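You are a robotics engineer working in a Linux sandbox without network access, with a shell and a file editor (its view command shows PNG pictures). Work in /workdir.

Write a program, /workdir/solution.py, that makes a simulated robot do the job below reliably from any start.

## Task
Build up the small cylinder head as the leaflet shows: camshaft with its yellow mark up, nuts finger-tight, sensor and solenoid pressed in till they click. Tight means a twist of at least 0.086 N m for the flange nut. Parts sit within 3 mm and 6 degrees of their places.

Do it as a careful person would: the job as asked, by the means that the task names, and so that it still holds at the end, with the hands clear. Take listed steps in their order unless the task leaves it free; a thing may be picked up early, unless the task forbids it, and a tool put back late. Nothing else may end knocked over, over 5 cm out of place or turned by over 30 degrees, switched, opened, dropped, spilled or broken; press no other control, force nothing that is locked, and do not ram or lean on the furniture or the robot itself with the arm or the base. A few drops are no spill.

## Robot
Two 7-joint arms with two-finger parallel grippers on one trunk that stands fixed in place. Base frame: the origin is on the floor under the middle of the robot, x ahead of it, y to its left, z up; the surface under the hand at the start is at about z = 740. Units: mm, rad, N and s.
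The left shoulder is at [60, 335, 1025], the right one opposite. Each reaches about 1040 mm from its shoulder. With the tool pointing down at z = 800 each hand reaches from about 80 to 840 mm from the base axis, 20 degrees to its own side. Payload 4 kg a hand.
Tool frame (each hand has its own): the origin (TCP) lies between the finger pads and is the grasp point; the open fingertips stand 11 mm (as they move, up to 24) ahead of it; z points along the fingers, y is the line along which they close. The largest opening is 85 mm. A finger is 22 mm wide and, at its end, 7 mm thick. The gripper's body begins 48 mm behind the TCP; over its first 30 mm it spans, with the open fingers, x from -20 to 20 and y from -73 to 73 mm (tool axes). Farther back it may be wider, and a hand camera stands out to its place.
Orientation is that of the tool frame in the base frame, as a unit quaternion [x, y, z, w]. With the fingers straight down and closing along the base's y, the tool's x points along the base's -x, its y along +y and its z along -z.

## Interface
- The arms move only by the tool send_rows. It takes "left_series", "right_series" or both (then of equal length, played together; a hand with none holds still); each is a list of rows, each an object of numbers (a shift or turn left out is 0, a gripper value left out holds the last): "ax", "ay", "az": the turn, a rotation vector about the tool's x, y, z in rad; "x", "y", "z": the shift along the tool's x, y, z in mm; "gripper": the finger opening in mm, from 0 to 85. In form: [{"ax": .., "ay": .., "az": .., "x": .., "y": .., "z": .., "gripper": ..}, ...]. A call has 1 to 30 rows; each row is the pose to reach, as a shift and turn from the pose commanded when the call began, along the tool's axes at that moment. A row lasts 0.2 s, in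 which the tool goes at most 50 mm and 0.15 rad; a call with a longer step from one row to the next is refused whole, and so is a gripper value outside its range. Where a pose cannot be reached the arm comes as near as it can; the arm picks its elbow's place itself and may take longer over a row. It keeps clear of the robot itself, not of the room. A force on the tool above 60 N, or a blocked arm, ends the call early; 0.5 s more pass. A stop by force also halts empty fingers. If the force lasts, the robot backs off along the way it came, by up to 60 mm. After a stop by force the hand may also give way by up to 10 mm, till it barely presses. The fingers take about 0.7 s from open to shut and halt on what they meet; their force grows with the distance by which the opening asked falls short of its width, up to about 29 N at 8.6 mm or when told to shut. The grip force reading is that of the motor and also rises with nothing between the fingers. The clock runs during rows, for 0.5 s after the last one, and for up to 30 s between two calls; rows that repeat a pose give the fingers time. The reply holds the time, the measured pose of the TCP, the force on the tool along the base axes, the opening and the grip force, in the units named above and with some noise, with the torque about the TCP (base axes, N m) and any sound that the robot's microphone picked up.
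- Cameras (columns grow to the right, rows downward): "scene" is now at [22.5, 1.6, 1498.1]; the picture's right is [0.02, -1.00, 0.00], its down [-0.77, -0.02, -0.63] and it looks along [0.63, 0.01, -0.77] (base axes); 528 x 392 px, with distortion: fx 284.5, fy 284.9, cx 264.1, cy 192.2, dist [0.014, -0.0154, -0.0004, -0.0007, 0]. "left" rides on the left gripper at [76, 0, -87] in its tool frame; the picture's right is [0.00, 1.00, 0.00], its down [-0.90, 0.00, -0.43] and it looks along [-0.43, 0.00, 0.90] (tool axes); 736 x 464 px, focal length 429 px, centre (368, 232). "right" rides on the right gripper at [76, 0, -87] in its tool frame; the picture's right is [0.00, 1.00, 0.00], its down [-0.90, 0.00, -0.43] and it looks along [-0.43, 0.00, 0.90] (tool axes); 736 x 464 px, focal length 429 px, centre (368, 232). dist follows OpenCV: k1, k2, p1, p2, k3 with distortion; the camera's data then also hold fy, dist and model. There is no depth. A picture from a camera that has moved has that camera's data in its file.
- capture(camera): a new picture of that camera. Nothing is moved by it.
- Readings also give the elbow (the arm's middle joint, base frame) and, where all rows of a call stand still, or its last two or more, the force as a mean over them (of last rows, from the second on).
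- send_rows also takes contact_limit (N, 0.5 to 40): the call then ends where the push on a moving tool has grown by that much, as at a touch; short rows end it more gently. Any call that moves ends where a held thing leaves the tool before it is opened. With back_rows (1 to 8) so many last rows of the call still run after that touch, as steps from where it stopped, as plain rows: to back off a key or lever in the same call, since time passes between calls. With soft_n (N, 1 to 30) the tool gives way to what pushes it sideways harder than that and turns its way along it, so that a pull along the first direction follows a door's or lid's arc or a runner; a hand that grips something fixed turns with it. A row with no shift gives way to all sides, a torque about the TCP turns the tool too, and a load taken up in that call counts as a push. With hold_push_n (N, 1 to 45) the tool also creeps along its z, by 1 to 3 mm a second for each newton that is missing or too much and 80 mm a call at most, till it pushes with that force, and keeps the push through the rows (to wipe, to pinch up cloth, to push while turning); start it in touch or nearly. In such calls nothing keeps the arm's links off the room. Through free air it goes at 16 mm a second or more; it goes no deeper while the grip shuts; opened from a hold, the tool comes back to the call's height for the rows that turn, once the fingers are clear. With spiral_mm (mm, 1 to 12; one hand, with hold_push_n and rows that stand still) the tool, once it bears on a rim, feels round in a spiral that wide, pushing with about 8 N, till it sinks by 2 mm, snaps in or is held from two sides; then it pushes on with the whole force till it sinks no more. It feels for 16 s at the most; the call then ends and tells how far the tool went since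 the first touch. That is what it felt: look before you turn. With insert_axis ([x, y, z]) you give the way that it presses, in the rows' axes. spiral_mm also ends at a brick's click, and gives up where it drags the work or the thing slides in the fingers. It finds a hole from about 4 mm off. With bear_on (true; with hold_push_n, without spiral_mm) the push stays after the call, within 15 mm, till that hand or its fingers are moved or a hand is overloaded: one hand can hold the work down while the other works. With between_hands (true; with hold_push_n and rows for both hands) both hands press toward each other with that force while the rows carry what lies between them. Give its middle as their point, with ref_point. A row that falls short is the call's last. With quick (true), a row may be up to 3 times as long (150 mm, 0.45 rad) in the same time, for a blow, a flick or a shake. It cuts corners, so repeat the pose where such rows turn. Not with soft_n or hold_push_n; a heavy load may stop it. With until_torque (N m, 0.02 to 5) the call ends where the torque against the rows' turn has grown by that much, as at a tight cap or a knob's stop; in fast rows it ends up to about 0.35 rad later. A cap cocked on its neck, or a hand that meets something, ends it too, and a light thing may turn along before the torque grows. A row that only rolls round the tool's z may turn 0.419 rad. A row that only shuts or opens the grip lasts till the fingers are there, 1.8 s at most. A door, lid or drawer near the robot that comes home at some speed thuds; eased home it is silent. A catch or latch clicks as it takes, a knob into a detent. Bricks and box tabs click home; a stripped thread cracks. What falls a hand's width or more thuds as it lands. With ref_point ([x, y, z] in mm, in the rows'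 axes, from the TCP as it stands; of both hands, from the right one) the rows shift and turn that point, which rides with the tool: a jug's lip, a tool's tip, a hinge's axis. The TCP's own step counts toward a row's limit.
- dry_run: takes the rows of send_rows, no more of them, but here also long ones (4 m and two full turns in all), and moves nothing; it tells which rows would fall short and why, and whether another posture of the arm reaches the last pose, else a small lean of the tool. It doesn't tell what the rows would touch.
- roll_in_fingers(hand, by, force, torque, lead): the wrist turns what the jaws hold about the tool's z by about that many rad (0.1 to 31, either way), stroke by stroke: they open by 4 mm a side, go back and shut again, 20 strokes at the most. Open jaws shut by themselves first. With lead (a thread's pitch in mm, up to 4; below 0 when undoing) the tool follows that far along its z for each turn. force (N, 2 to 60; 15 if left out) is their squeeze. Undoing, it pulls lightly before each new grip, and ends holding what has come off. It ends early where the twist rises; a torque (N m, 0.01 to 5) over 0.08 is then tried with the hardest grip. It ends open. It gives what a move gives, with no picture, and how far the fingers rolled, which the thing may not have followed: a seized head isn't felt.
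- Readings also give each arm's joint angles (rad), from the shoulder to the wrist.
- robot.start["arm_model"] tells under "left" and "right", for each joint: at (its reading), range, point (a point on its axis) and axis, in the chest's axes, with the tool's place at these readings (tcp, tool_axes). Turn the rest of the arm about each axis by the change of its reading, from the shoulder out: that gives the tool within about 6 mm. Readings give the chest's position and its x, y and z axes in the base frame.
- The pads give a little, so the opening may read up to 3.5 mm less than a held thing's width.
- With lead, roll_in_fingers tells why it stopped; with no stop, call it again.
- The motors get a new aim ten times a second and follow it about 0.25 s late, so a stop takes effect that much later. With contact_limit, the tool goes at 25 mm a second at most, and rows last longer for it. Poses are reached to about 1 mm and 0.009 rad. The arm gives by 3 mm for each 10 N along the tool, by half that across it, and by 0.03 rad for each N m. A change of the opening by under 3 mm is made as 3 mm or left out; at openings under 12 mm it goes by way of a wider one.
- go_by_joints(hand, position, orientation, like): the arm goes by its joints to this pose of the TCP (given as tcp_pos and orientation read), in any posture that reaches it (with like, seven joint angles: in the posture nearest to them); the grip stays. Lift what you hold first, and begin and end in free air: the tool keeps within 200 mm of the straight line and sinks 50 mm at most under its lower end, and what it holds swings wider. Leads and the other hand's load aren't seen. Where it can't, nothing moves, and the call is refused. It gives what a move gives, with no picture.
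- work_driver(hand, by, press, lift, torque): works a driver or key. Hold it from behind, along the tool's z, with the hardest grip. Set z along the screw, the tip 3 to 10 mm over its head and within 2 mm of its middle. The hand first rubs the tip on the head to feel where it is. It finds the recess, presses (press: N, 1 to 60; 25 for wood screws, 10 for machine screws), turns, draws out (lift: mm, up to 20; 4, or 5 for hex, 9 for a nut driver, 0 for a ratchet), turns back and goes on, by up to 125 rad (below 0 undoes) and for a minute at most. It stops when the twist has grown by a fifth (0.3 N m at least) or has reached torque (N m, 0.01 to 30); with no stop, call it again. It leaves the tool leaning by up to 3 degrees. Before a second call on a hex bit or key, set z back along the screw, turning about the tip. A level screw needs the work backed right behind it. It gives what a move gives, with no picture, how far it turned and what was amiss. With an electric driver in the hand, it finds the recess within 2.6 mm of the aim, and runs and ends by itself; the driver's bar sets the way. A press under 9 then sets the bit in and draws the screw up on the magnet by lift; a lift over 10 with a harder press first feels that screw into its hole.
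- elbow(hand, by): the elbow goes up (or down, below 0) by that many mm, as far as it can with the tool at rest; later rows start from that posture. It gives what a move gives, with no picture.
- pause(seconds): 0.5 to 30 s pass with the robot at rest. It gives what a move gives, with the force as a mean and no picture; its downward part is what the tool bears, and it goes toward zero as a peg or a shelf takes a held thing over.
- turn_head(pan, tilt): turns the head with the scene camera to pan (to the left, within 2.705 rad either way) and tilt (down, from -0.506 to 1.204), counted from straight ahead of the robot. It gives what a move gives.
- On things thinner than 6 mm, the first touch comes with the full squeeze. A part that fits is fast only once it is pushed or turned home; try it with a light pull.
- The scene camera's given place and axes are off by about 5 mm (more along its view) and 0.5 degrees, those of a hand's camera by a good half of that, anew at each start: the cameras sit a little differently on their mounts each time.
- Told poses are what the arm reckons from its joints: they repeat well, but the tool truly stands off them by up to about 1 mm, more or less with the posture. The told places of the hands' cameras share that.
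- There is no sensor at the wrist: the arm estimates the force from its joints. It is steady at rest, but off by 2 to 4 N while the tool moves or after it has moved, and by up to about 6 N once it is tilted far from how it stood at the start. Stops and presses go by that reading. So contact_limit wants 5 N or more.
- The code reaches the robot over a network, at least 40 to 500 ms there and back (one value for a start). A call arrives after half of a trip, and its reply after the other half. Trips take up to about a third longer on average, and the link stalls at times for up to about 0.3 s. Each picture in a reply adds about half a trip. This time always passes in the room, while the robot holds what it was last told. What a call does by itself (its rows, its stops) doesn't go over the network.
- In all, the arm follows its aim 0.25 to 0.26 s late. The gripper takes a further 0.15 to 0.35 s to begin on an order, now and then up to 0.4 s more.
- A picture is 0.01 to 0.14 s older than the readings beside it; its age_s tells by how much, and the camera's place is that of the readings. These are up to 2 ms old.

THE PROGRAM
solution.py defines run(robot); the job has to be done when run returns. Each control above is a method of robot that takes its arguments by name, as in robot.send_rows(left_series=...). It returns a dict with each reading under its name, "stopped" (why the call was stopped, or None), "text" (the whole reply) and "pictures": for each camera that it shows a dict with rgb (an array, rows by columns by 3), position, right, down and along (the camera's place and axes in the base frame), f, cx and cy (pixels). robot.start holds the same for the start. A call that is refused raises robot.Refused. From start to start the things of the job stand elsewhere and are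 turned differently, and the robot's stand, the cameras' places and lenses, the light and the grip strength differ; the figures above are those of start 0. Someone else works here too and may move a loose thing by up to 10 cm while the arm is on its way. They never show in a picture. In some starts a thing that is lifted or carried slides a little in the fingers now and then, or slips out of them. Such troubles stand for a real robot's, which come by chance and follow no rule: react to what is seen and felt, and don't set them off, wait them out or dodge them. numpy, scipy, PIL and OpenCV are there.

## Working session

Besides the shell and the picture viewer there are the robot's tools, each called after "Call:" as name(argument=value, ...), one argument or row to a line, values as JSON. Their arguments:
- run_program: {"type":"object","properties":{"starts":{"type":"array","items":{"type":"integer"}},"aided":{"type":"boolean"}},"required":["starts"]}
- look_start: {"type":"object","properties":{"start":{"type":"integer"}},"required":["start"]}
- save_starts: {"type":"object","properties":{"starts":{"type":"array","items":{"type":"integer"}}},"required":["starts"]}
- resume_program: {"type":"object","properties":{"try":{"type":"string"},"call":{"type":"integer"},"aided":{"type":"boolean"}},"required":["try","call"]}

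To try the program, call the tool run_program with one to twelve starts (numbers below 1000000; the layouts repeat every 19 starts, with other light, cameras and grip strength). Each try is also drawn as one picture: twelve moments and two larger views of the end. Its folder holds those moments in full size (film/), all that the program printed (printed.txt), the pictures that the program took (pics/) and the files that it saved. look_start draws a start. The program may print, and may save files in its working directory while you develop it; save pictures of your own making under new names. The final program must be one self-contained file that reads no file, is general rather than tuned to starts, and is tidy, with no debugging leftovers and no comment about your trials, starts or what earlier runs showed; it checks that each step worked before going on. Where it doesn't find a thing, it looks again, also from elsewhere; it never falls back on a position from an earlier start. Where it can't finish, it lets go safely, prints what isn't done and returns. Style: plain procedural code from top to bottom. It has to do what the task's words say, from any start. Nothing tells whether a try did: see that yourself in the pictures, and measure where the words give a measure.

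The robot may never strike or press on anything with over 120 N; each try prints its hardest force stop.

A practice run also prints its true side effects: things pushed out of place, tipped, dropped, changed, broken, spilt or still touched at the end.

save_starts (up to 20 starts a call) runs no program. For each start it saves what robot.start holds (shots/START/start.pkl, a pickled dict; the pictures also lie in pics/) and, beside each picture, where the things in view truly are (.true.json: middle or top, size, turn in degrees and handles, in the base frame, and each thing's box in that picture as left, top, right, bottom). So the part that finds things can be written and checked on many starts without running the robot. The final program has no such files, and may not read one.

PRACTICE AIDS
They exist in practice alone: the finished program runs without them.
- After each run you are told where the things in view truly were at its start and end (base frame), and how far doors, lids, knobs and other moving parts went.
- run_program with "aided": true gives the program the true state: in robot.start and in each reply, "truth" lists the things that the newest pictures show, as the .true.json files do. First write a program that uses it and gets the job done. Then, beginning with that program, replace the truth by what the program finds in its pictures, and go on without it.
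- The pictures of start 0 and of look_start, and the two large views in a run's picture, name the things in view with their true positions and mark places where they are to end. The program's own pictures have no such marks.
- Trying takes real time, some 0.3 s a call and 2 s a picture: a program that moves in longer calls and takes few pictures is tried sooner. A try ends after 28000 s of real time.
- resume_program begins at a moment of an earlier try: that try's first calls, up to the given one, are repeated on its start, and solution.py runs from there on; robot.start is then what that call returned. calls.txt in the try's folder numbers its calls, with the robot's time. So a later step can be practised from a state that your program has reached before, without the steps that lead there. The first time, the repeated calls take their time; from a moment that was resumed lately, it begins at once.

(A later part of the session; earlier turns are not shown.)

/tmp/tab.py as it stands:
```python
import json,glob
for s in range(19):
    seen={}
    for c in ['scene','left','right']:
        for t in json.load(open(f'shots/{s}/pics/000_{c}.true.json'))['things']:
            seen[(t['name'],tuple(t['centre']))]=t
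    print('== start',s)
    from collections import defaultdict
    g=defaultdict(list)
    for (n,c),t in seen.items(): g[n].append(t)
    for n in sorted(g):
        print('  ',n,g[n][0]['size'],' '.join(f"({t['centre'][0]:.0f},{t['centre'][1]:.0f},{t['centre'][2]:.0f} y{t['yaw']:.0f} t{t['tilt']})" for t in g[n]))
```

```bash
cd /workdir/dev; cat s4_motion.py; cat s5_plan.py
```

```text
# ---------------------------------------------------------------- moving the arms

UPPER_ARM, FOREARM, WRIST = 420.8, 314.3, 309.5
FAR_REACH, NEAR_REACH = 728.0, 258.0


def wrist_from_shoulder(hand, pose):
    return pose[:3, 3] - WRIST * pose[:3, 2] - ARMS[hand]["shoulder"]


def twist_about(axis, a, b):
    return np.arctan2(cross(a, b) @ axis, a @ b)


def joints_for(hand, pose, swivel):
    """The seven joint angles for a tool pose, with the elbow up and swung out by swivel."""
    mirror = np.array([1, ARMS[hand]["side"], 1])
    span, tool_x, tool_z = (v * mirror for v in (wrist_from_shoulder(hand, pose), pose[:3, 0], pose[:3, 2]))
    length = norm(span)
    out = np.array([-span[1], span[0], 0]) / norm(span[:2])
    aside = np.cos(swivel) * cross(span, out) / length + np.sin(swivel) * out
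    lift = np.arccos(np.clip((UPPER_ARM ** 2 + length ** 2 - FOREARM ** 2) / (2 * UPPER_ARM * length), -1, 0.9999))
    upper = np.cos(lift) * span / length + np.sin(lift) * aside
    fore = (span - UPPER_ARM * upper) / FOREARM
    elbow, wrist = cross(upper, fore), cross(fore, tool_z)
    way = 1 if wrist @ elbow > -0.3 * norm(wrist) * norm(elbow) else -1
    return np.array([-heading(upper), np.arccos(upper[2]), twist_about(upper, [-upper[1], upper[0], 0], elbow),
                     angle_between(upper, fore), twist_about(fore, elbow, way * wrist),
                     way * angle_between(fore, tool_z), twist_about(tool_z, way * wrist, cross(tool_x, tool_z))])


def posture(hand, pose):
    """How awkward a pose is for the arm (infinite beyond its reach), and the best joint angles for it."""
    length = norm(wrist_from_shoulder(hand, pose))
    if not NEAR_REACH < length < FAR_REACH + 0.1:
        return np.inf, None
    best = np.inf, None
    for swivel in (0.3, 0.6, 0.0):
        joints = joints_for(hand, pose, swivel)
        if abs(joints[5]) < 1.95 and abs(joints[6]) < 2.9:
            cost = (3 * (swivel - 0.3) ** 2 + max(0, (abs(joints[5]) - 1.6) / 0.3) ** 2 + 30 * max(0, 0.25 - joints[1]) ** 2
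                    + 2 * max(0, abs(joints[6]) - 1.9) ** 2)
            best = min(best, (cost, joints), key=lambda option: option[0])
            if cost < 0.27:
                break
    across = max(0, -ARMS[hand]["side"] * pose[1, 3] / 250)
    return best[0] + max(0, (length - 670) / 45) ** 2 + max(0, (310 - length) / 50) ** 2 + across ** 2, best[1]


def within_reach(hand, pose):
    """The pose, drawn level towards the shoulder as far as the arm's length needs it."""
    span = wrist_from_shoulder(hand, pose)
    too_far = norm(span[:2]) - np.sqrt(FAR_REACH ** 2 - span[2] ** 2)
    return shift(*(-max(too_far, 0) * span[:2] / norm(span[:2]))) @ pose


def note_reply(hand, reply):
    STATE["reply"] = reply
    if reply["stopped"] or dev_extra(reply): dev("   reply", hand, reply["stopped"], "|", dev_extra(reply), dev_state(hand))  # dev
    return reply


def send(hand, poses, grip=None, **options):
    """One call that takes the tool through these poses."""
    here, rows = inv(tool_pose(hand)), []
    for pose in poses:
        local = here @ pose
        values = np.r_[local[:3, 3], Rotation.from_matrix(local[:3, :3]).as_rotvec()]
        rows.append(dict(zip(("x", "y", "z", "ax", "ay", "az"), map(float, values))))
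        if grip is not None:
            rows[-1]["gripper"] = float(np.clip(grip, 0, 85))
    return note_reply(hand, STATE["robot"].send_rows(**{hand + "_series": rows}, **options))


def path_between(start, goal, step):
    """Poses from start to goal that set off and arrive gently."""
    first, change = angles_of(start), angles_of(goal) - angles_of(start)
    change[0] = wrap(change[0])
    count = int(max(norm(goal[:3, 3] - start[:3, 3]) / step, norm(change) / 0.13)) + 2
    shares = np.cumsum([0.5] + [1] * (count - 2) + [0.5]) / (count - 1)
    return [pointing(start[:3, 3] + (goal[:3, 3] - start[:3, 3]) * s, *(first + change * s)) for s in shares]


def follow(hand, path, grip=None, **options):
    """Takes the tool along the path; tells whether it got through without a stop."""
    for first in range(0, len(path), 22):
        if send(hand, [within_reach(hand, pose) for pose in path[first:first + 22]], grip, **options)["stopped"]:
            return False
    return True


def go(hand, goal, step=30.0, grip=None, **options):
    return follow(hand, path_between(tool_pose(hand), goal, step), grip, **options)


def is_at(hand, goal, distance=5.0, angle=0.04):
    off = inv(goal) @ tool_pose(hand)
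    return norm(off[:3, 3]) < distance and Rotation.from_matrix(off[:3, :3]).magnitude() < angle


def settle(hand, goal):
    """Takes out what the arm is still off its goal."""
    for _ in range(3):
        if is_at(hand, goal, 0.3, 0.005):
            break
        go(hand, goal)
    dev("   settled", (inv(goal) @ tool_pose(hand)))  # dev


def raised(pose, z):
    return shift(z=max(0, z - pose[2, 3])) @ pose


def swing(hand, goal):
    """Goes through free air by the joints, into the easiest posture for the goal."""
    robot, joints = STATE["robot"], posture(hand, goal)[1]
    target = {"position": goal[:3, 3].tolist(), "orientation": Rotation.from_matrix(goal[:3, :3]).as_quat().tolist()}
    for wish in [{}] if joints is None else [{"like": joints.tolist()}, {}]:
        try:
            return not note_reply(hand, robot.go_by_joints(hand=hand, **target, **wish))["stopped"]
        except robot.Refused as why:
            dev("   refused", str(why))  # dev
            continue
    return go(hand, goal)


def travel(hand, goal, grip=None):
    """Up, across over everything, and down to the goal."""
    start, goal = tool_pose(hand), within_reach(hand, goal)
    height = clear_height(start, goal)
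    if start[2, 3] < height - 5 and not go(hand, raised(start, height), 42):
        return False
    if not swing(hand, within_reach(hand, raised(goal, height))):
        return False
    if goal[2, 3] < height or (grip is not None and abs(grip - finger_gap(hand)) > 3):
        go(hand, goal, 42, grip)
    return is_at(hand, goal, 12, 0.06)


def viewpoint(camera_place, yaw, lean=0.0):
    """The tool pose that puts the camera there, looking down and by lean towards yaw."""
    pose = pointing((0, 0, 0), yaw, lean - CAMERA_LEAN)
    return shift(*(np.array(camera_place) - apply(pose, CAMERA_IN_TOOL[:3, 3]))) @ pose


def park(hand):
    side = ARMS[hand]["side"]
    goal = pointing((330, 540 * side, TABLE + 290), pi + 0.6 * side, -0.2)
    if not is_at(hand, goal, 30, 0.3):
        travel(hand, goal)


def make_way_for(hand):
    park("right" if hand == "left" else "left")
# ---------------------------------------------------------------- room for the hand

MAP_CORNER, MAP_SIZE = np.array([0.0, -800.0]), (1600, 1250)
MARGINS = ((1, np.inf), (4, 2.0), (9, 0.6))


def height_map(things):
    """The height of what stands on each square millimetre of the table."""
    heights = np.zeros(MAP_SIZE, np.uint8)
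    hulls = [apply(thing["pose"], corners_of(solid)) for thing in things for solid in SHAPES[thing["kind"]]["solids"]]
    for hull in sorted(hulls, key=lambda points: points[:, 2].max()):
        cells = np.round(hull[:, :2] - MAP_CORNER).astype(np.int32)
        cv2.fillConvexPoly(heights, cv2.convexHull(cells), round(hull[:, 2].max() - TABLE))
    return heights


def obstacles(but=None):
    heights = height_map(placed(but))
    return [cv2.dilate(heights, cv2.getStructuringElement(cv2.MORPH_ELLIPSE, (2 * margin + 1,) * 2)) for margin, _ in MARGINS]


def clear_height(start, goal):
    """The height at which the hand passes over all that stands between these poses."""
    lane = np.zeros(MAP_SIZE, np.uint8)
    cv2.line(lane, *(np.round(pose[:2, 3] - MAP_CORNER).astype(int).tolist() for pose in (start, goal)), 1, 320)
    return TABLE + 105 + max(100.0, (height_map(placed()) * lane).max() if the("leaflet") else 218.0)


@cache
def gripper_points(gap):
    """Points all over the gripper; those far from the fingertips stand off a little more."""
    points = []
    for solid in gripper_solids(gap):
        far = solid["middle"][2] < -70
        half = solid["half"] + 3 * far
        axes = [np.linspace(-h, h, 2 + int(2 * h / (14 if far else 7))) for h in half]
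        grid = np.stack(np.meshgrid(*axes), -1).reshape(-1, 3)
        grid = grid[(np.abs(grid) > half - 0.01).any(1)]
        if solid["round"]:
            grid[:, :2] /= np.maximum(norm(grid[:, :2], axis=1, keepdims=True) / half[0], 1)
        points.append(solid["middle"] + grid)
    return np.vstack(points)


def tightness(tool, gaps, maps):
    """How tight a pose is for the gripper at these openings: infinite where it would touch."""
    points = apply(tool, np.vstack([gripper_points(gap) for gap in gaps]))
    points = points[points[:, 2] < TABLE + 220]
    for (_, cost), heights in zip(MARGINS, maps):
        if (points[:, 2] < TABLE + 0.8 + sample(heights, points[:, :2] - MAP_CORNER)).any():
            return cost
    return 0.0


# ---------------------------------------------------------------- ways to hold the parts

def hold(frame, width, low, tilt, cost, fits):
    """The tool's pose on a part: the fingers close along the frame's y, lean about it, and end at
    the height low. With some holds the part fits into the head; the others serve to move it."""
    aside = 7 * np.sin(tilt)
    tool = (frame @ shift(z=low + (11 - abs(aside)) * abs(np.sin(tilt))) @ pointing((0, 0, 0), 0, tilt)
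            @ shift(-aside, 0, -fingertip(width)))
    return {"tool": tool, "width": width, "cost": cost, "fits": fits}


def plug_holds():
    holds = []
    for yaw, way in ((0, 1), (pi, -1)):
        for lean in (0.95, 0.8, 0.45, 0, -0.45):
            frame = shift(z=37 - 14 * min(lean, 0)) @ turn(y=-pi / 2) @ shift(z=-12) @ turn(z=yaw)
            for low in (2, 6) if abs(lean) < 0.5 else (2,):
                holds.append(hold(frame, 23, low, -way * lean, low / 6 + abs(lean - 0.8) / 2, way > 0 and lean > 0.7))
    return holds


TILTS = (0, 0.25, -0.25, 0.5, -0.5, 0.78, -0.78)
HOLDS = {
    "tappet": [hold(np.eye(4), 30, 14.8, tilt, 25 * abs(tilt), True) for tilt in (0, 0.15, -0.15)]
    + [hold(np.eye(4), 30, 4, tilt, abs(tilt), False) for tilt in TILTS],
    "camshaft": [hold(shift(z=-6) @ turn(z=pi + roll) @ turn(y=-pi / 2) @ turn(z=yaw), 23, -10, tilt, 6 * abs(tilt), True)
                 for yaw in (0, pi) for roll in (0, 0.2, -0.2) for tilt in (0, 0.2, -0.2)],
    "cap": [hold(np.eye(4), 66, 5, tilt, 4 * abs(tilt), abs(tilt) < 0.6) for tilt in TILTS]
    + [hold(turn(z=pi / 2), 18, 8, tilt, 0.5 + abs(tilt), False) for tilt in TILTS],
    "nut": [hold(np.eye(4), 13, 3.2, tilt, abs(tilt), tilt == 0) for tilt in TILTS],
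    "solenoid": plug_holds(), "sensor": plug_holds(),
}
SEATS = {
    "tappet": [shift(x, y, 59) for x, y in BORES],
    "camshaft": [shift(0, CAM_Y, CAM_Z - 45) @ ON_REST],
    "cap": [shift(x, y, CAM_Z) for x, y in SADDLES],
    "nut": [shift(x, y, CAP_TOP) for x, y in STUDS],
    "solenoid": [shift(*PORTS["solenoid"], PORT_TOP - 22)], "sensor": [shift(*PORTS["sensor"], PORT_TOP - 22)],
}
ENTRY = {"tappet": 13, "camshaft": 20, "cap": 28, "nut": 8, "solenoid": 22, "sensor": 22}  # how far above its seat a part first touches


def alike(kind, pose, anyhow=False):
    """The poses in which the part looks the same; anyhow, a nut's flats may point any way."""
    if kind in PLUG_LENGTH and abs(pose[2, 2]) < 0.7:
        return [pose @ turn(z=heading(pose[2, :2]) + pi + roll) for roll in (0, 0.15, -0.15, 0.35, -0.35)]
    count = {"camshaft": 1, "cap": 2, "nut": 24 if anyhow else 6}.get(kind, 24)
    return [pose @ turn(z=2 * pi * k / count) for k in range(count)]


def easiest(hand, grip, poses, maps, rise=0.0):
    """Of the part's poses, the one that is easiest with this hold: its cost, itself and the opening."""
    best = np.inf, None, None
    for pose in poses:
        tool = pose @ grip["tool"]
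        if tool[2, 2] > -0.5:
            continue
        cost = posture(hand, shift(z=rise) @ tool)[0] + 6 * abs(tool[2, 1])
        for extra, dearer in ((14, 0), (7, 0.8)):
            if cost + dearer < best[0]:
                total = cost + dearer + tightness(tool, (grip["width"], grip["width"] + extra), maps)
                if total < best[0]:
                    best = total, pose, grip["width"] + extra
    return best


def cheapest(plans):
    return min(plans, key=lambda plan: plan["cost"], default={"cost": np.inf})


def free_seats(kind):
    return [seat for seat in SEATS[kind] if not any(thing["seat"] is seat for thing in THINGS)]


def ways_into_head(kind, maps):
    """For each hand and hold that can fit such a part, the easiest free seat."""
    ways = []
    for hand in HANDS:
        for grip in (grip for grip in HOLDS[kind] if grip["fits"]):
            cost, seat = min(((easiest(hand, grip, alike(kind, the("head")["pose"] @ seat, True), maps, ENTRY[kind])[0], seat)
                              for seat in free_seats(kind)), key=lambda option: option[0])
            if cost < np.inf:
                ways.append({"hand": hand, "grip": grip, "seat": seat, "cost": cost + grip["cost"]})
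    return ways


def with_pick(way, kind, pose, maps):
    cost, pose, opening = easiest(way["hand"], way["grip"], alike(kind, pose), maps, 10)
    return {**way, "cost": way["cost"] + cost, "pick": pose, "opening": opening}


def free_spots(count):
    """Bare places on the table, those in easy reach of both hands first."""
    heights = height_map(placed())
    room = cv2.distanceTransform(np.uint8(BARE & (sample(heights, TABLE_GRID[..., :2] - MAP_CORNER) == 0)), cv2.DIST_L2, 5) * 10
    costs = norm(TABLE_GRID[..., :2] - [480, 0], axis=-1) + 5 * np.maximum(90 - room, 0) + 1e4 * (room < 45)
    spots = []
    while len(spots) < count and costs.min() < 1e4:
        spots.append(TABLE_GRID[np.unravel_index(costs.argmin(), costs.shape)])
        costs[norm(TABLE_GRID - spots[-1], axis=-1) < 70] = 1e4
    return spots


def plan_for(thing):
    """How to take the part: straight into a seat or, where that is awkward, first to a handier place."""
    kind, maps = thing["kind"], obstacles(thing)
    ways = ways_into_head(kind, maps)
    direct = cheapest(with_pick(way, kind, thing["pose"], maps) for way in ways)
    if not ways or direct["cost"] < cheapest(ways)["cost"] + 6:
        return direct
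    picks = [with_pick({"hand": hand, "grip": grip, "seat": None, "cost": grip["cost"] + 3}, kind, thing["pose"], maps)
             for hand in HANDS for grip in HOLDS[kind]]
    picks = sorted(picks, key=lambda plan: plan["cost"])[:6]
    plans, lies = [direct], next(way["pose"] for way in WAYS if way["kind"] == kind)
    for spot in free_spots(6):
        for yaw in np.arange(0, 2 * pi, pi / 6) if kind not in ("tappet", "nut") else (0,):
            pose = shift(*spot) @ turn(z=yaw) @ lies
            onwards = cheapest(with_pick(way, kind, pose, maps) for way in ways)["cost"]
            for pick in picks:
                if pick["cost"] + onwards < cheapest(plans)["cost"]:
                    cost = easiest(pick["hand"], pick["grip"], alike(kind, pose, True), maps, 10)[0]
                    plans.append({**pick, "cost": pick["cost"] + cost + onwards, "spot": pose})
    return cheapest(plans)
```

```bash
cd /workdir/dev; cat s6_handle.py; cat devlib.py; cat off.py; python3 /tmp/tab.py
```

```text
# ---------------------------------------------------------------- looking round

LOOSE = ("stand", "camshaft", "solenoid", "sensor", "cap", "tappet", "nut")


class Stuck(Exception):
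    """The job cannot go on."""


def look_down(hand, point, kinds=LOOSE, height=300, turned=0.0):
    """Looks at the table from above this point and notes what stands there."""
    outwards, maps = heading(np.array(point[:2]) - ARMS[hand]["shoulder"][:2]), obstacles()
    views = [(within_reach(hand, viewpoint((*point[:2], TABLE + height + more), outwards + pi + turned + aside)), abs(aside) + more / 40)
             for more in (0, 80) for aside in (0, 0.8, -0.8, 1.6, -1.6, 2.3, -2.3)]
    view = min(views, key=lambda v: v[1] + posture(hand, v[0])[0] + tightness(shift(z=-25) @ v[0], (85,), maps))[0]
    make_way_for(hand)
    travel(hand, view, 85)
    shot = take_shot(hand)
    note_things(shot, kinds)
    return shot


def find_head():
    for hand, point in (("left", (600, 110)), ("right", (600, -110)), ("left", (480, 250)), ("left", (700, 0))):
        look_down(hand, point, [kind for kind in ("head", "leaflet") if not the(kind)], 620)
        if the("head") and the("leaflet"):
            return
    if not the("head"):
        raise Stuck("the cylinder head was not found")


def set_head(pose):
    the("head")["pose"] = pose
    for thing in THINGS:
        if thing["seat"] is not None:
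            thing["pose"] = pose @ thing["seat"]


def get_to_know(hand):
    """Calibrates the hand's camera on the head."""
    for height in (375, 340, 420):
        head = the("head")["pose"]
        outwards = heading(head[:2, 3] - ARMS[hand]["shoulder"][:2])
        shots = []
        make_way_for(hand)
        for yaw in outwards + pi + np.array([-1.3, 0, 1.3]):
            travel(hand, viewpoint(head[:3, 3] + [10 * np.cos(yaw), 10 * np.sin(yaw), height], yaw), 85)
            shots.append(take_shot(hand))
        pose, score = calibrate(hand, shots, shift(*head[:2, 3], TABLE) @ turn(z=heading(head[:3, 0])))
        dev("score", score)  # dev
        if score > 0.6:
            return set_head(pose)
        ARMS[hand]["mount"] = np.eye(4)
        THINGS[:] = [thing for thing in THINGS if thing["kind"] != "head"]
        find_head()
    raise Stuck("the %s camera could not be calibrated" % hand)


def survey(hand):
    for x in (690, 420):
        look_down(hand, (x, 280 * ARMS[hand]["side"]), height=410)


def search(kind):
    """Looks the table over, from closer and from other sides, till such a part turns up."""
    for height, turned in ((380, 0), (300, 1.2)):
        for x, y in ((560, -100), (560, 200), (400, -300), (400, 0), (400, 350), (650, 400), (780, 100), (780, -200), (620, -400)):
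            look_down("left" if y > 50 else "right", (x, y), height=height, turned=turned)
            if loose(kind):
                return
    raise Stuck("no %s was found" % kind)


def loose(kind):
    return [thing for thing in placed() if thing["kind"] == kind and thing["seat"] is None]


def remeasure_head(shot):
    head = the("head")
    pose = slide(SHAPES["head"], head["pose"], shot, 7, placed(head))[0]
    pose, score = fit(SHAPES["head"], pose, shot, (3, 3, 1, 0.002, 0.002, 0.01), placed(head))
    dev("   head", inv(head["pose"]) @ pose, score)  # dev
    if score > 0.45:
        set_head(pose)
    return score > 0.45


# ---------------------------------------------------------------- taking and putting

def set_fingers(hand, gap):
    send(hand, [tool_pose(hand)], gap)


def feel_to(hand, goal, limit=7.0, pace=2.0):
    """Goes slowly to the goal and stops at a touch; gives the way that is left."""
    start = tool_pose(hand)
    count = int(np.clip(norm(goal[:3, 3] - start[:3, 3]) / pace, 2, 30))
    reply = send(hand, [shift(*(start[:3, 3] - goal[:3, 3]) * (1 - k / count)) @ goal for k in range(1, count + 1)], contact_limit=limit)
    dev("   felt", inv(goal) @ tool_pose(hand), dev_state(hand))  # dev
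    return norm(goal[:3, 3] - tool_pose(hand)[:3, 3]), reply["stopped"]


def holds_it(hand, width):
    return width - 4.5 < finger_gap(hand) < width + 3.0


def remeasure_held(shot):
    """Finds how the part truly lies in the fingers."""
    arm = ARMS[shot["hand"]]
    form, tool = SHAPES[arm["held"]["kind"]], shot["tool"]
    pose = slide(form, tool @ arm["in_hand"], shot, 10, normal=tool[:3, 2])[0]
    pose, score = fit(form, pose, shot, (3, 0.5, 1.5, 0.01, 0.08, 0.02), axes=tool, reaches=(6, 4, 3, 2, 2))
    dev("   held", inv(arm["in_hand"]) @ inv(tool) @ pose, "in tool", (inv(tool) @ pose)[:3, 3] - arm["in_hand"][:3, 3], score)  # dev
    if score > 0.25:
        arm["in_hand"] = inv(tool) @ pose
    return score > 0.25


def take(thing, plan):
    """Picks the part up; tells whether the hand now holds it."""
    hand, grip = plan["hand"], plan["grip"]
    make_way_for(hand)
    if not travel(hand, plan["pick"] @ grip["tool"] @ shift(z=-75), plan["opening"]):
        return False
    pose, score = measure(thing["kind"], plan["pick"], take_shot(hand), placed(thing), 4)
    dev("   hover", pose[:3, 3] - plan["pick"][:3, 3], inv(plan["pick"]) @ pose, score)  # dev
    if score < 0.25:
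        return False
    thing["pose"], tool = pose, pose @ grip["tool"]
    above = tool @ shift(z=-28)
    go(hand, above)
    settle(hand, above)
    left_over, stopped = feel_to(hand, tool, pace=3.5)
    if left_over < 3:
        set_fingers(hand, 0)
        dev("   shut", dev_state(hand))  # dev
        if holds_it(hand, grip["width"]):
            in_hand = inv(tool_pose(hand)) @ pose
            in_hand[1, 3] -= apply(in_hand, middle_of(SHAPES[thing["kind"]]))[1]
            ARMS[hand].update(held=thing, in_hand=in_hand, width=grip["width"])
            thing["pose"] = None
            go(hand, shift(z=45) @ tool_pose(hand), 15)
            return still_held(hand)
        set_fingers(hand, plan["opening"])
    go(hand, tool @ shift(z=-75))
    return False


def still_held(hand):
    """Whether the part is still in the fingers; one that is gone has to be found anew."""
    arm = ARMS[hand]
    if not holds_it(hand, arm["width"]):
        dev("LOST", dev_state(hand))  # dev
        THINGS[:] = [thing for thing in THINGS if thing is not arm["held"]]
        arm["held"] = None
    return arm["held"] is not None


def let_go(hand, opening):
    """Opens the fingers and draws them off the part."""
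    arm = ARMS[hand]
    arm["held"]["pose"] = tool_pose(hand) @ arm["in_hand"]
    arm["held"] = None
    set_fingers(hand, opening)
    go(hand, tool_pose(hand) @ shift(z=-60), 15)


def bring_over(hand, pose, rise, maps):
    """Carries the part to above its goal; gives the goal as it is easiest to reach, and the opening."""
    arm = ARMS[hand]
    grip = {"tool": inv(arm["in_hand"]), "width": arm["width"]}
    cost, goal, opening = easiest(hand, grip, alike(arm["held"]["kind"], pose, True), maps, rise)
    if cost == np.inf:
        return None, None
    arrived = travel(hand, shift(z=rise + 25) @ goal @ grip["tool"])
    return (goal, opening) if still_held(hand) and arrived else (None, None)


def put_down(hand, spot):
    arm = ARMS[hand]
    goal, opening = bring_over(hand, spot, 15, obstacles())
    if goal is None:
        return False
    remeasure_held(take_shot(hand))
    tool = goal @ inv(arm["in_hand"])
    go(hand, shift(z=10) @ tool)
    feel_to(hand, shift(z=-1.5) @ tool, 5, 1.2)
    let_go(hand, opening)
    return True


def set_in(hand, seat):
    """Sets the held part into its seat in the head."""
    arm, thing = ARMS[hand], ARMS[hand]["held"]
    kind = thing["kind"]
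    goal, opening = bring_over(hand, the("head")["pose"] @ seat, ENTRY[kind], obstacles())
    if goal is None:
        return False
    turned_seat = inv(the("head")["pose"]) @ goal
    shot = take_shot(hand)
    remeasure_held(shot)
    remeasure_head(shot)
    above = shift(z=ENTRY[kind] + 4) @ the("head")["pose"] @ turned_seat @ inv(arm["in_hand"])
    go(hand, above, 15)
    settle(hand, above)
    shot = take_shot(hand)
    remeasure_held(shot)
    remeasure_head(shot)
    tool = the("head")["pose"] @ turned_seat @ inv(arm["in_hand"])
    settle(hand, shift(z=ENTRY[kind] + 4) @ tool)
    feel_to(hand, shift(z=-2) @ tool, 7, 1.3)
    dev("   short of seat", (tool_pose(hand) @ arm["in_hand"])[2, 3] - (the("head")["pose"] @ seat)[2, 3])  # dev
    take_shot(hand)  # dev
    if kind == "nut":
        for _ in range(3):
            reply = note_reply(hand, STATE["robot"].roll_in_fingers(hand=hand, by=31, lead=1.25, torque=0.2))
            dev("   rolled", inv(tool) @ tool_pose(hand), reply["text"])  # dev
            take_shot(hand)  # dev
            if "twist" in reply["text"] or reply["stopped"]:
                break
    let_go(hand, opening)
    thing["seat"] = seat
    set_head(the("head")["pose"])
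    if kind in PLUG_LENGTH:
        press_home(hand, thing)
    take_shot(hand)  # dev
    return True


def press_home(hand, thing):
    top = thing["pose"] @ shift(z=PLUG_LENGTH[thing["kind"]])
    maps = obstacles(thing)
    options = [(h, pointing(top[:3, 3], yaw) @ shift(z=-fingertip(0))) for h in HANDS for yaw in np.arange(0, 2 * pi, pi / 6)]
    hand, tool = min(options, key=lambda o: posture(o[0], shift(z=20) @ o[1])[0] + tightness(o[1], (0,), maps) + (o[0] != hand))
    make_way_for(hand)
    travel(hand, shift(z=50) @ tool, 0)
    take_shot(hand)  # dev
    go(hand, shift(z=20) @ tool)
    settle(hand, shift(z=20) @ tool)
    feel_to(hand, shift(z=-2) @ tool, 6, 1.3)
    for force in (20, 35, 45):
        reply = send(hand, [tool_pose(hand)] * 10, hold_push_n=force)
        dev("   pressed", force, inv(tool) @ tool_pose(hand), dev_state(hand))  # dev
        if "click" in reply["text"]:
            break
    go(hand, shift(z=70) @ tool, 15)


def fit_one(kind):
    """One try at bringing a part of this kind a step nearer to its seat."""
    if not loose(kind):
        search(kind)
    plans = [{**plan_for(thing), "thing": thing} for thing in loose(kind)]
    plan = cheapest(plans)
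    if plan["cost"] == np.inf:
        raise Stuck("no way to take a %s" % kind)
    place = centre_of(plan["thing"])
    look_down(plan["hand"], place)
    near = [thing for thing in loose(kind) if norm(centre_of(thing) - place) < 15]
    if not near:
        return
    plan = plan_for(near[0])
    dev("PLAN", kind, plan["cost"], plan.get("hand"), "seat" if plan.get("seat") is not None else plan.get("spot"))  # dev
    if plan["cost"] < np.inf and take(near[0], plan):
        if plan["seat"] is None:
            put_down(plan["hand"], plan["spot"])
        else:
            set_in(plan["hand"], plan["seat"])


def run(robot):
    STATE.update(robot=robot, reply=robot.start)
    for hand in HANDS:
        ARMS[hand]["camera"] = inv(tool_pose(hand)) @ told_place(robot.start["pictures"][hand])
    try:
        find_head()
        for hand in HANDS:
            get_to_know(hand)
            survey(hand)
        for kind in SEATS:
            for _ in range(2 * len(SEATS[kind]) + 2):
                if free_seats(kind):
                    fit_one(kind)
                if any(ARMS[hand]["held"] for hand in HANDS):
                    raise Stuck("still holding")
    except Stuck as why:
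        print("Not done:", why)
    look_down("left", the("head")["pose"][:3, 3], height=330)  # dev
    for hand in HANDS:
        park(hand)
    print("." * 3000)  # dev
import pickle as _pk, copy as _cp, traceback as _tb
_N=[0]; _LOG=[]
def _f(a):
    if isinstance(a,np.ndarray) and a.shape==(4,4): return '<%s %s>'%(_f(a[:3,3]),_f(np.degrees(Rotation.from_matrix(a[:3,:3]).as_euler('ZYX'))))
    if isinstance(a,(np.ndarray,list,tuple)) and len(a) and not isinstance(a[0],str): return '['+' '.join(_f(v) for v in a)+']'
    if isinstance(a,(float,np.floating)): return ('%.2f'%a).rstrip('0').rstrip('.')
    return str(a)
def dev(*a):
    print('%6.1f'%(STATE['reply']['time'] if STATE['reply'] else 0),' '.join(_f(v) for v in a))
def dev_shot(hand,reply={}):
    _N[0]+=1
    _LOG.append(dict(n=_N[0],hand=hand,gap=finger_gap(hand),**_cp.deepcopy(dict(arms=ARMS,things=THINGS)),time=STATE['reply']['time'],truth=reply.get('truth'),bare=np.packbits(BARE)))
    print('       shot',_N[0]-1,hand)
    _pk.dump(_LOG,open('shots.pkl','wb'))
_STD=('time','left_','right_','chest','head pan','left joints allow','right joints allow')
def dev_extra(r): return ' | '.join(l for l in r['text'].split('\n') if not l.startswith(_STD))
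def dev_state(h):
    r=STATE['reply']; return 'p=%s F=%s T=%s gap=%s gf=%s'%(_f(r[h+'_tcp_pos']),_f(r[h+'_force']),_f(r[h+'_wrist_torque']),r[h+'_finger_gap'],r[h+'_grip_force'])
# offline access to the solution's functions
import glob,json,pickle,os,warnings,time
warnings.filterwarnings('ignore')
_d=os.path.dirname(os.path.abspath(__file__))
for _p in sorted(glob.glob(_d+'/s[0-9]_*.py'))+[_d+'/devlib.py']: exec(compile(open(_p).read(),_p,'exec'))
def loadpic(f):
    f=f[:-4] if f.endswith('.png') else f
    d=json.load(open(f+'.json')); d={k:(np.array(v,float) if isinstance(v,list) else v) for k,v in d.items()}
    d['rgb']=cv2.imread(f+'.png')[:,:,::-1].copy(); return d
def loadshot(f,gap=85.2):
    p=loadpic(f); s=shot_from(p,'left' if 'left' in os.path.basename(f) else 'right',gap); s['rgb']=p['rgb']; s['file']=f; return s
def rundir(r): return glob.glob(f'/workdir/runs/{int(r):03d}_*')[0] if str(r).isdigit() else r
def runshots(r):
    d=rundir(r); log=pickle.load(open(d+'/shots.pkl','rb')); fs=[f for f in sorted(glob.glob(d+'/pics/*.png'),key=lambda f:int(os.path.basename(f).split('_')[0])) if not os.path.basename(f).startswith('000') and 'scene' not in f]
    return list(zip(log,fs))
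def restore(entry):
    e,f=entry
    for h in ARMS: ARMS[h].update(e['arms'][h])
    THINGS[:]=e['things']; return loadshot(f,e['gap'])
def overlay(shot,items,s=3,box=None,pad=20):
    uv=[in_picture(visible_edges(SHAPES[k] if isinstance(k,str) else k,p,shot,o),p,shot)[1] for k,p,o in items]
    if box is None:
        a=np.vstack(uv+[np.zeros((0,2))]); box=np.clip(np.r_[a.min(0)-pad,a.max(0)+pad],0,[736,464,736,464]).astype(int) if len(a) else (0,0,736,464)
    x0,y0,x1,y1=box; im=cv2.resize(shot['rgb'][y0:y1,x0:x1,::-1],None,fx=s,fy=s,interpolation=cv2.INTER_CUBIC)
    for k,a in enumerate(uv):
        for u in (a-[x0,y0]+.5)*s-.5:
            x,y=int(round(u[0])),int(round(u[1])); col=[(0,255,0),(255,255,0),(255,0,255),(0,255,255)][k%4]
            if s>=3: cv2.circle(im,(x,y),1,col,-1)
            elif 0<=x<im.shape[1] and 0<=y<im.shape[0]: im[y,x]=col
    return im
def label(im,t): return cv2.putText(np.ascontiguousarray(im),str(t),(3,14),0,0.45,(0,255,0),1)
def tile(ims,cols,out='/tmp/a.png'):
    rows=[]
    for k in range(0,len(ims),cols):
        r=ims[k:k+cols]; H=max(i.shape[0] for i in r); rows.append(np.hstack([np.pad(i,((0,H-i.shape[0]),(0,4),(0,0))) for i in r]))
    W=max(r.shape[1] for r in rows); cv2.imwrite(out,np.vstack([np.pad(r,((0,4),(0,W-r.shape[1]),(0,0))) for r in rows]))

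def truthof(r): return pickle.load(open(rundir(r)+'/truth.pkl','rb'))
KIND={'small cylinder head':'head','bucket tappet':'tappet','short camshaft':'camshaft','camshaft bearing cap':'cap','flange nut':'nut','cam sensor':'sensor','oil solenoid':'solenoid','sensor stand':'stand','camshaft rest':'rest','leaflet':'leaflet'}Traceback (most recent call last):
  File "/tmp/tab.py", line 5, in <module>
    for t in json.load(open(f'shots/{s}/pics/000_{c}.true.json'))['things']:
                       ~~~~^^^^^^^^^^^^^^^^^^^^^^^^^^^^^^^^^^^^^
FileNotFoundError: [Errno 2] No such file or directory: 'shots/0/pics/000_scene.true.json'
```

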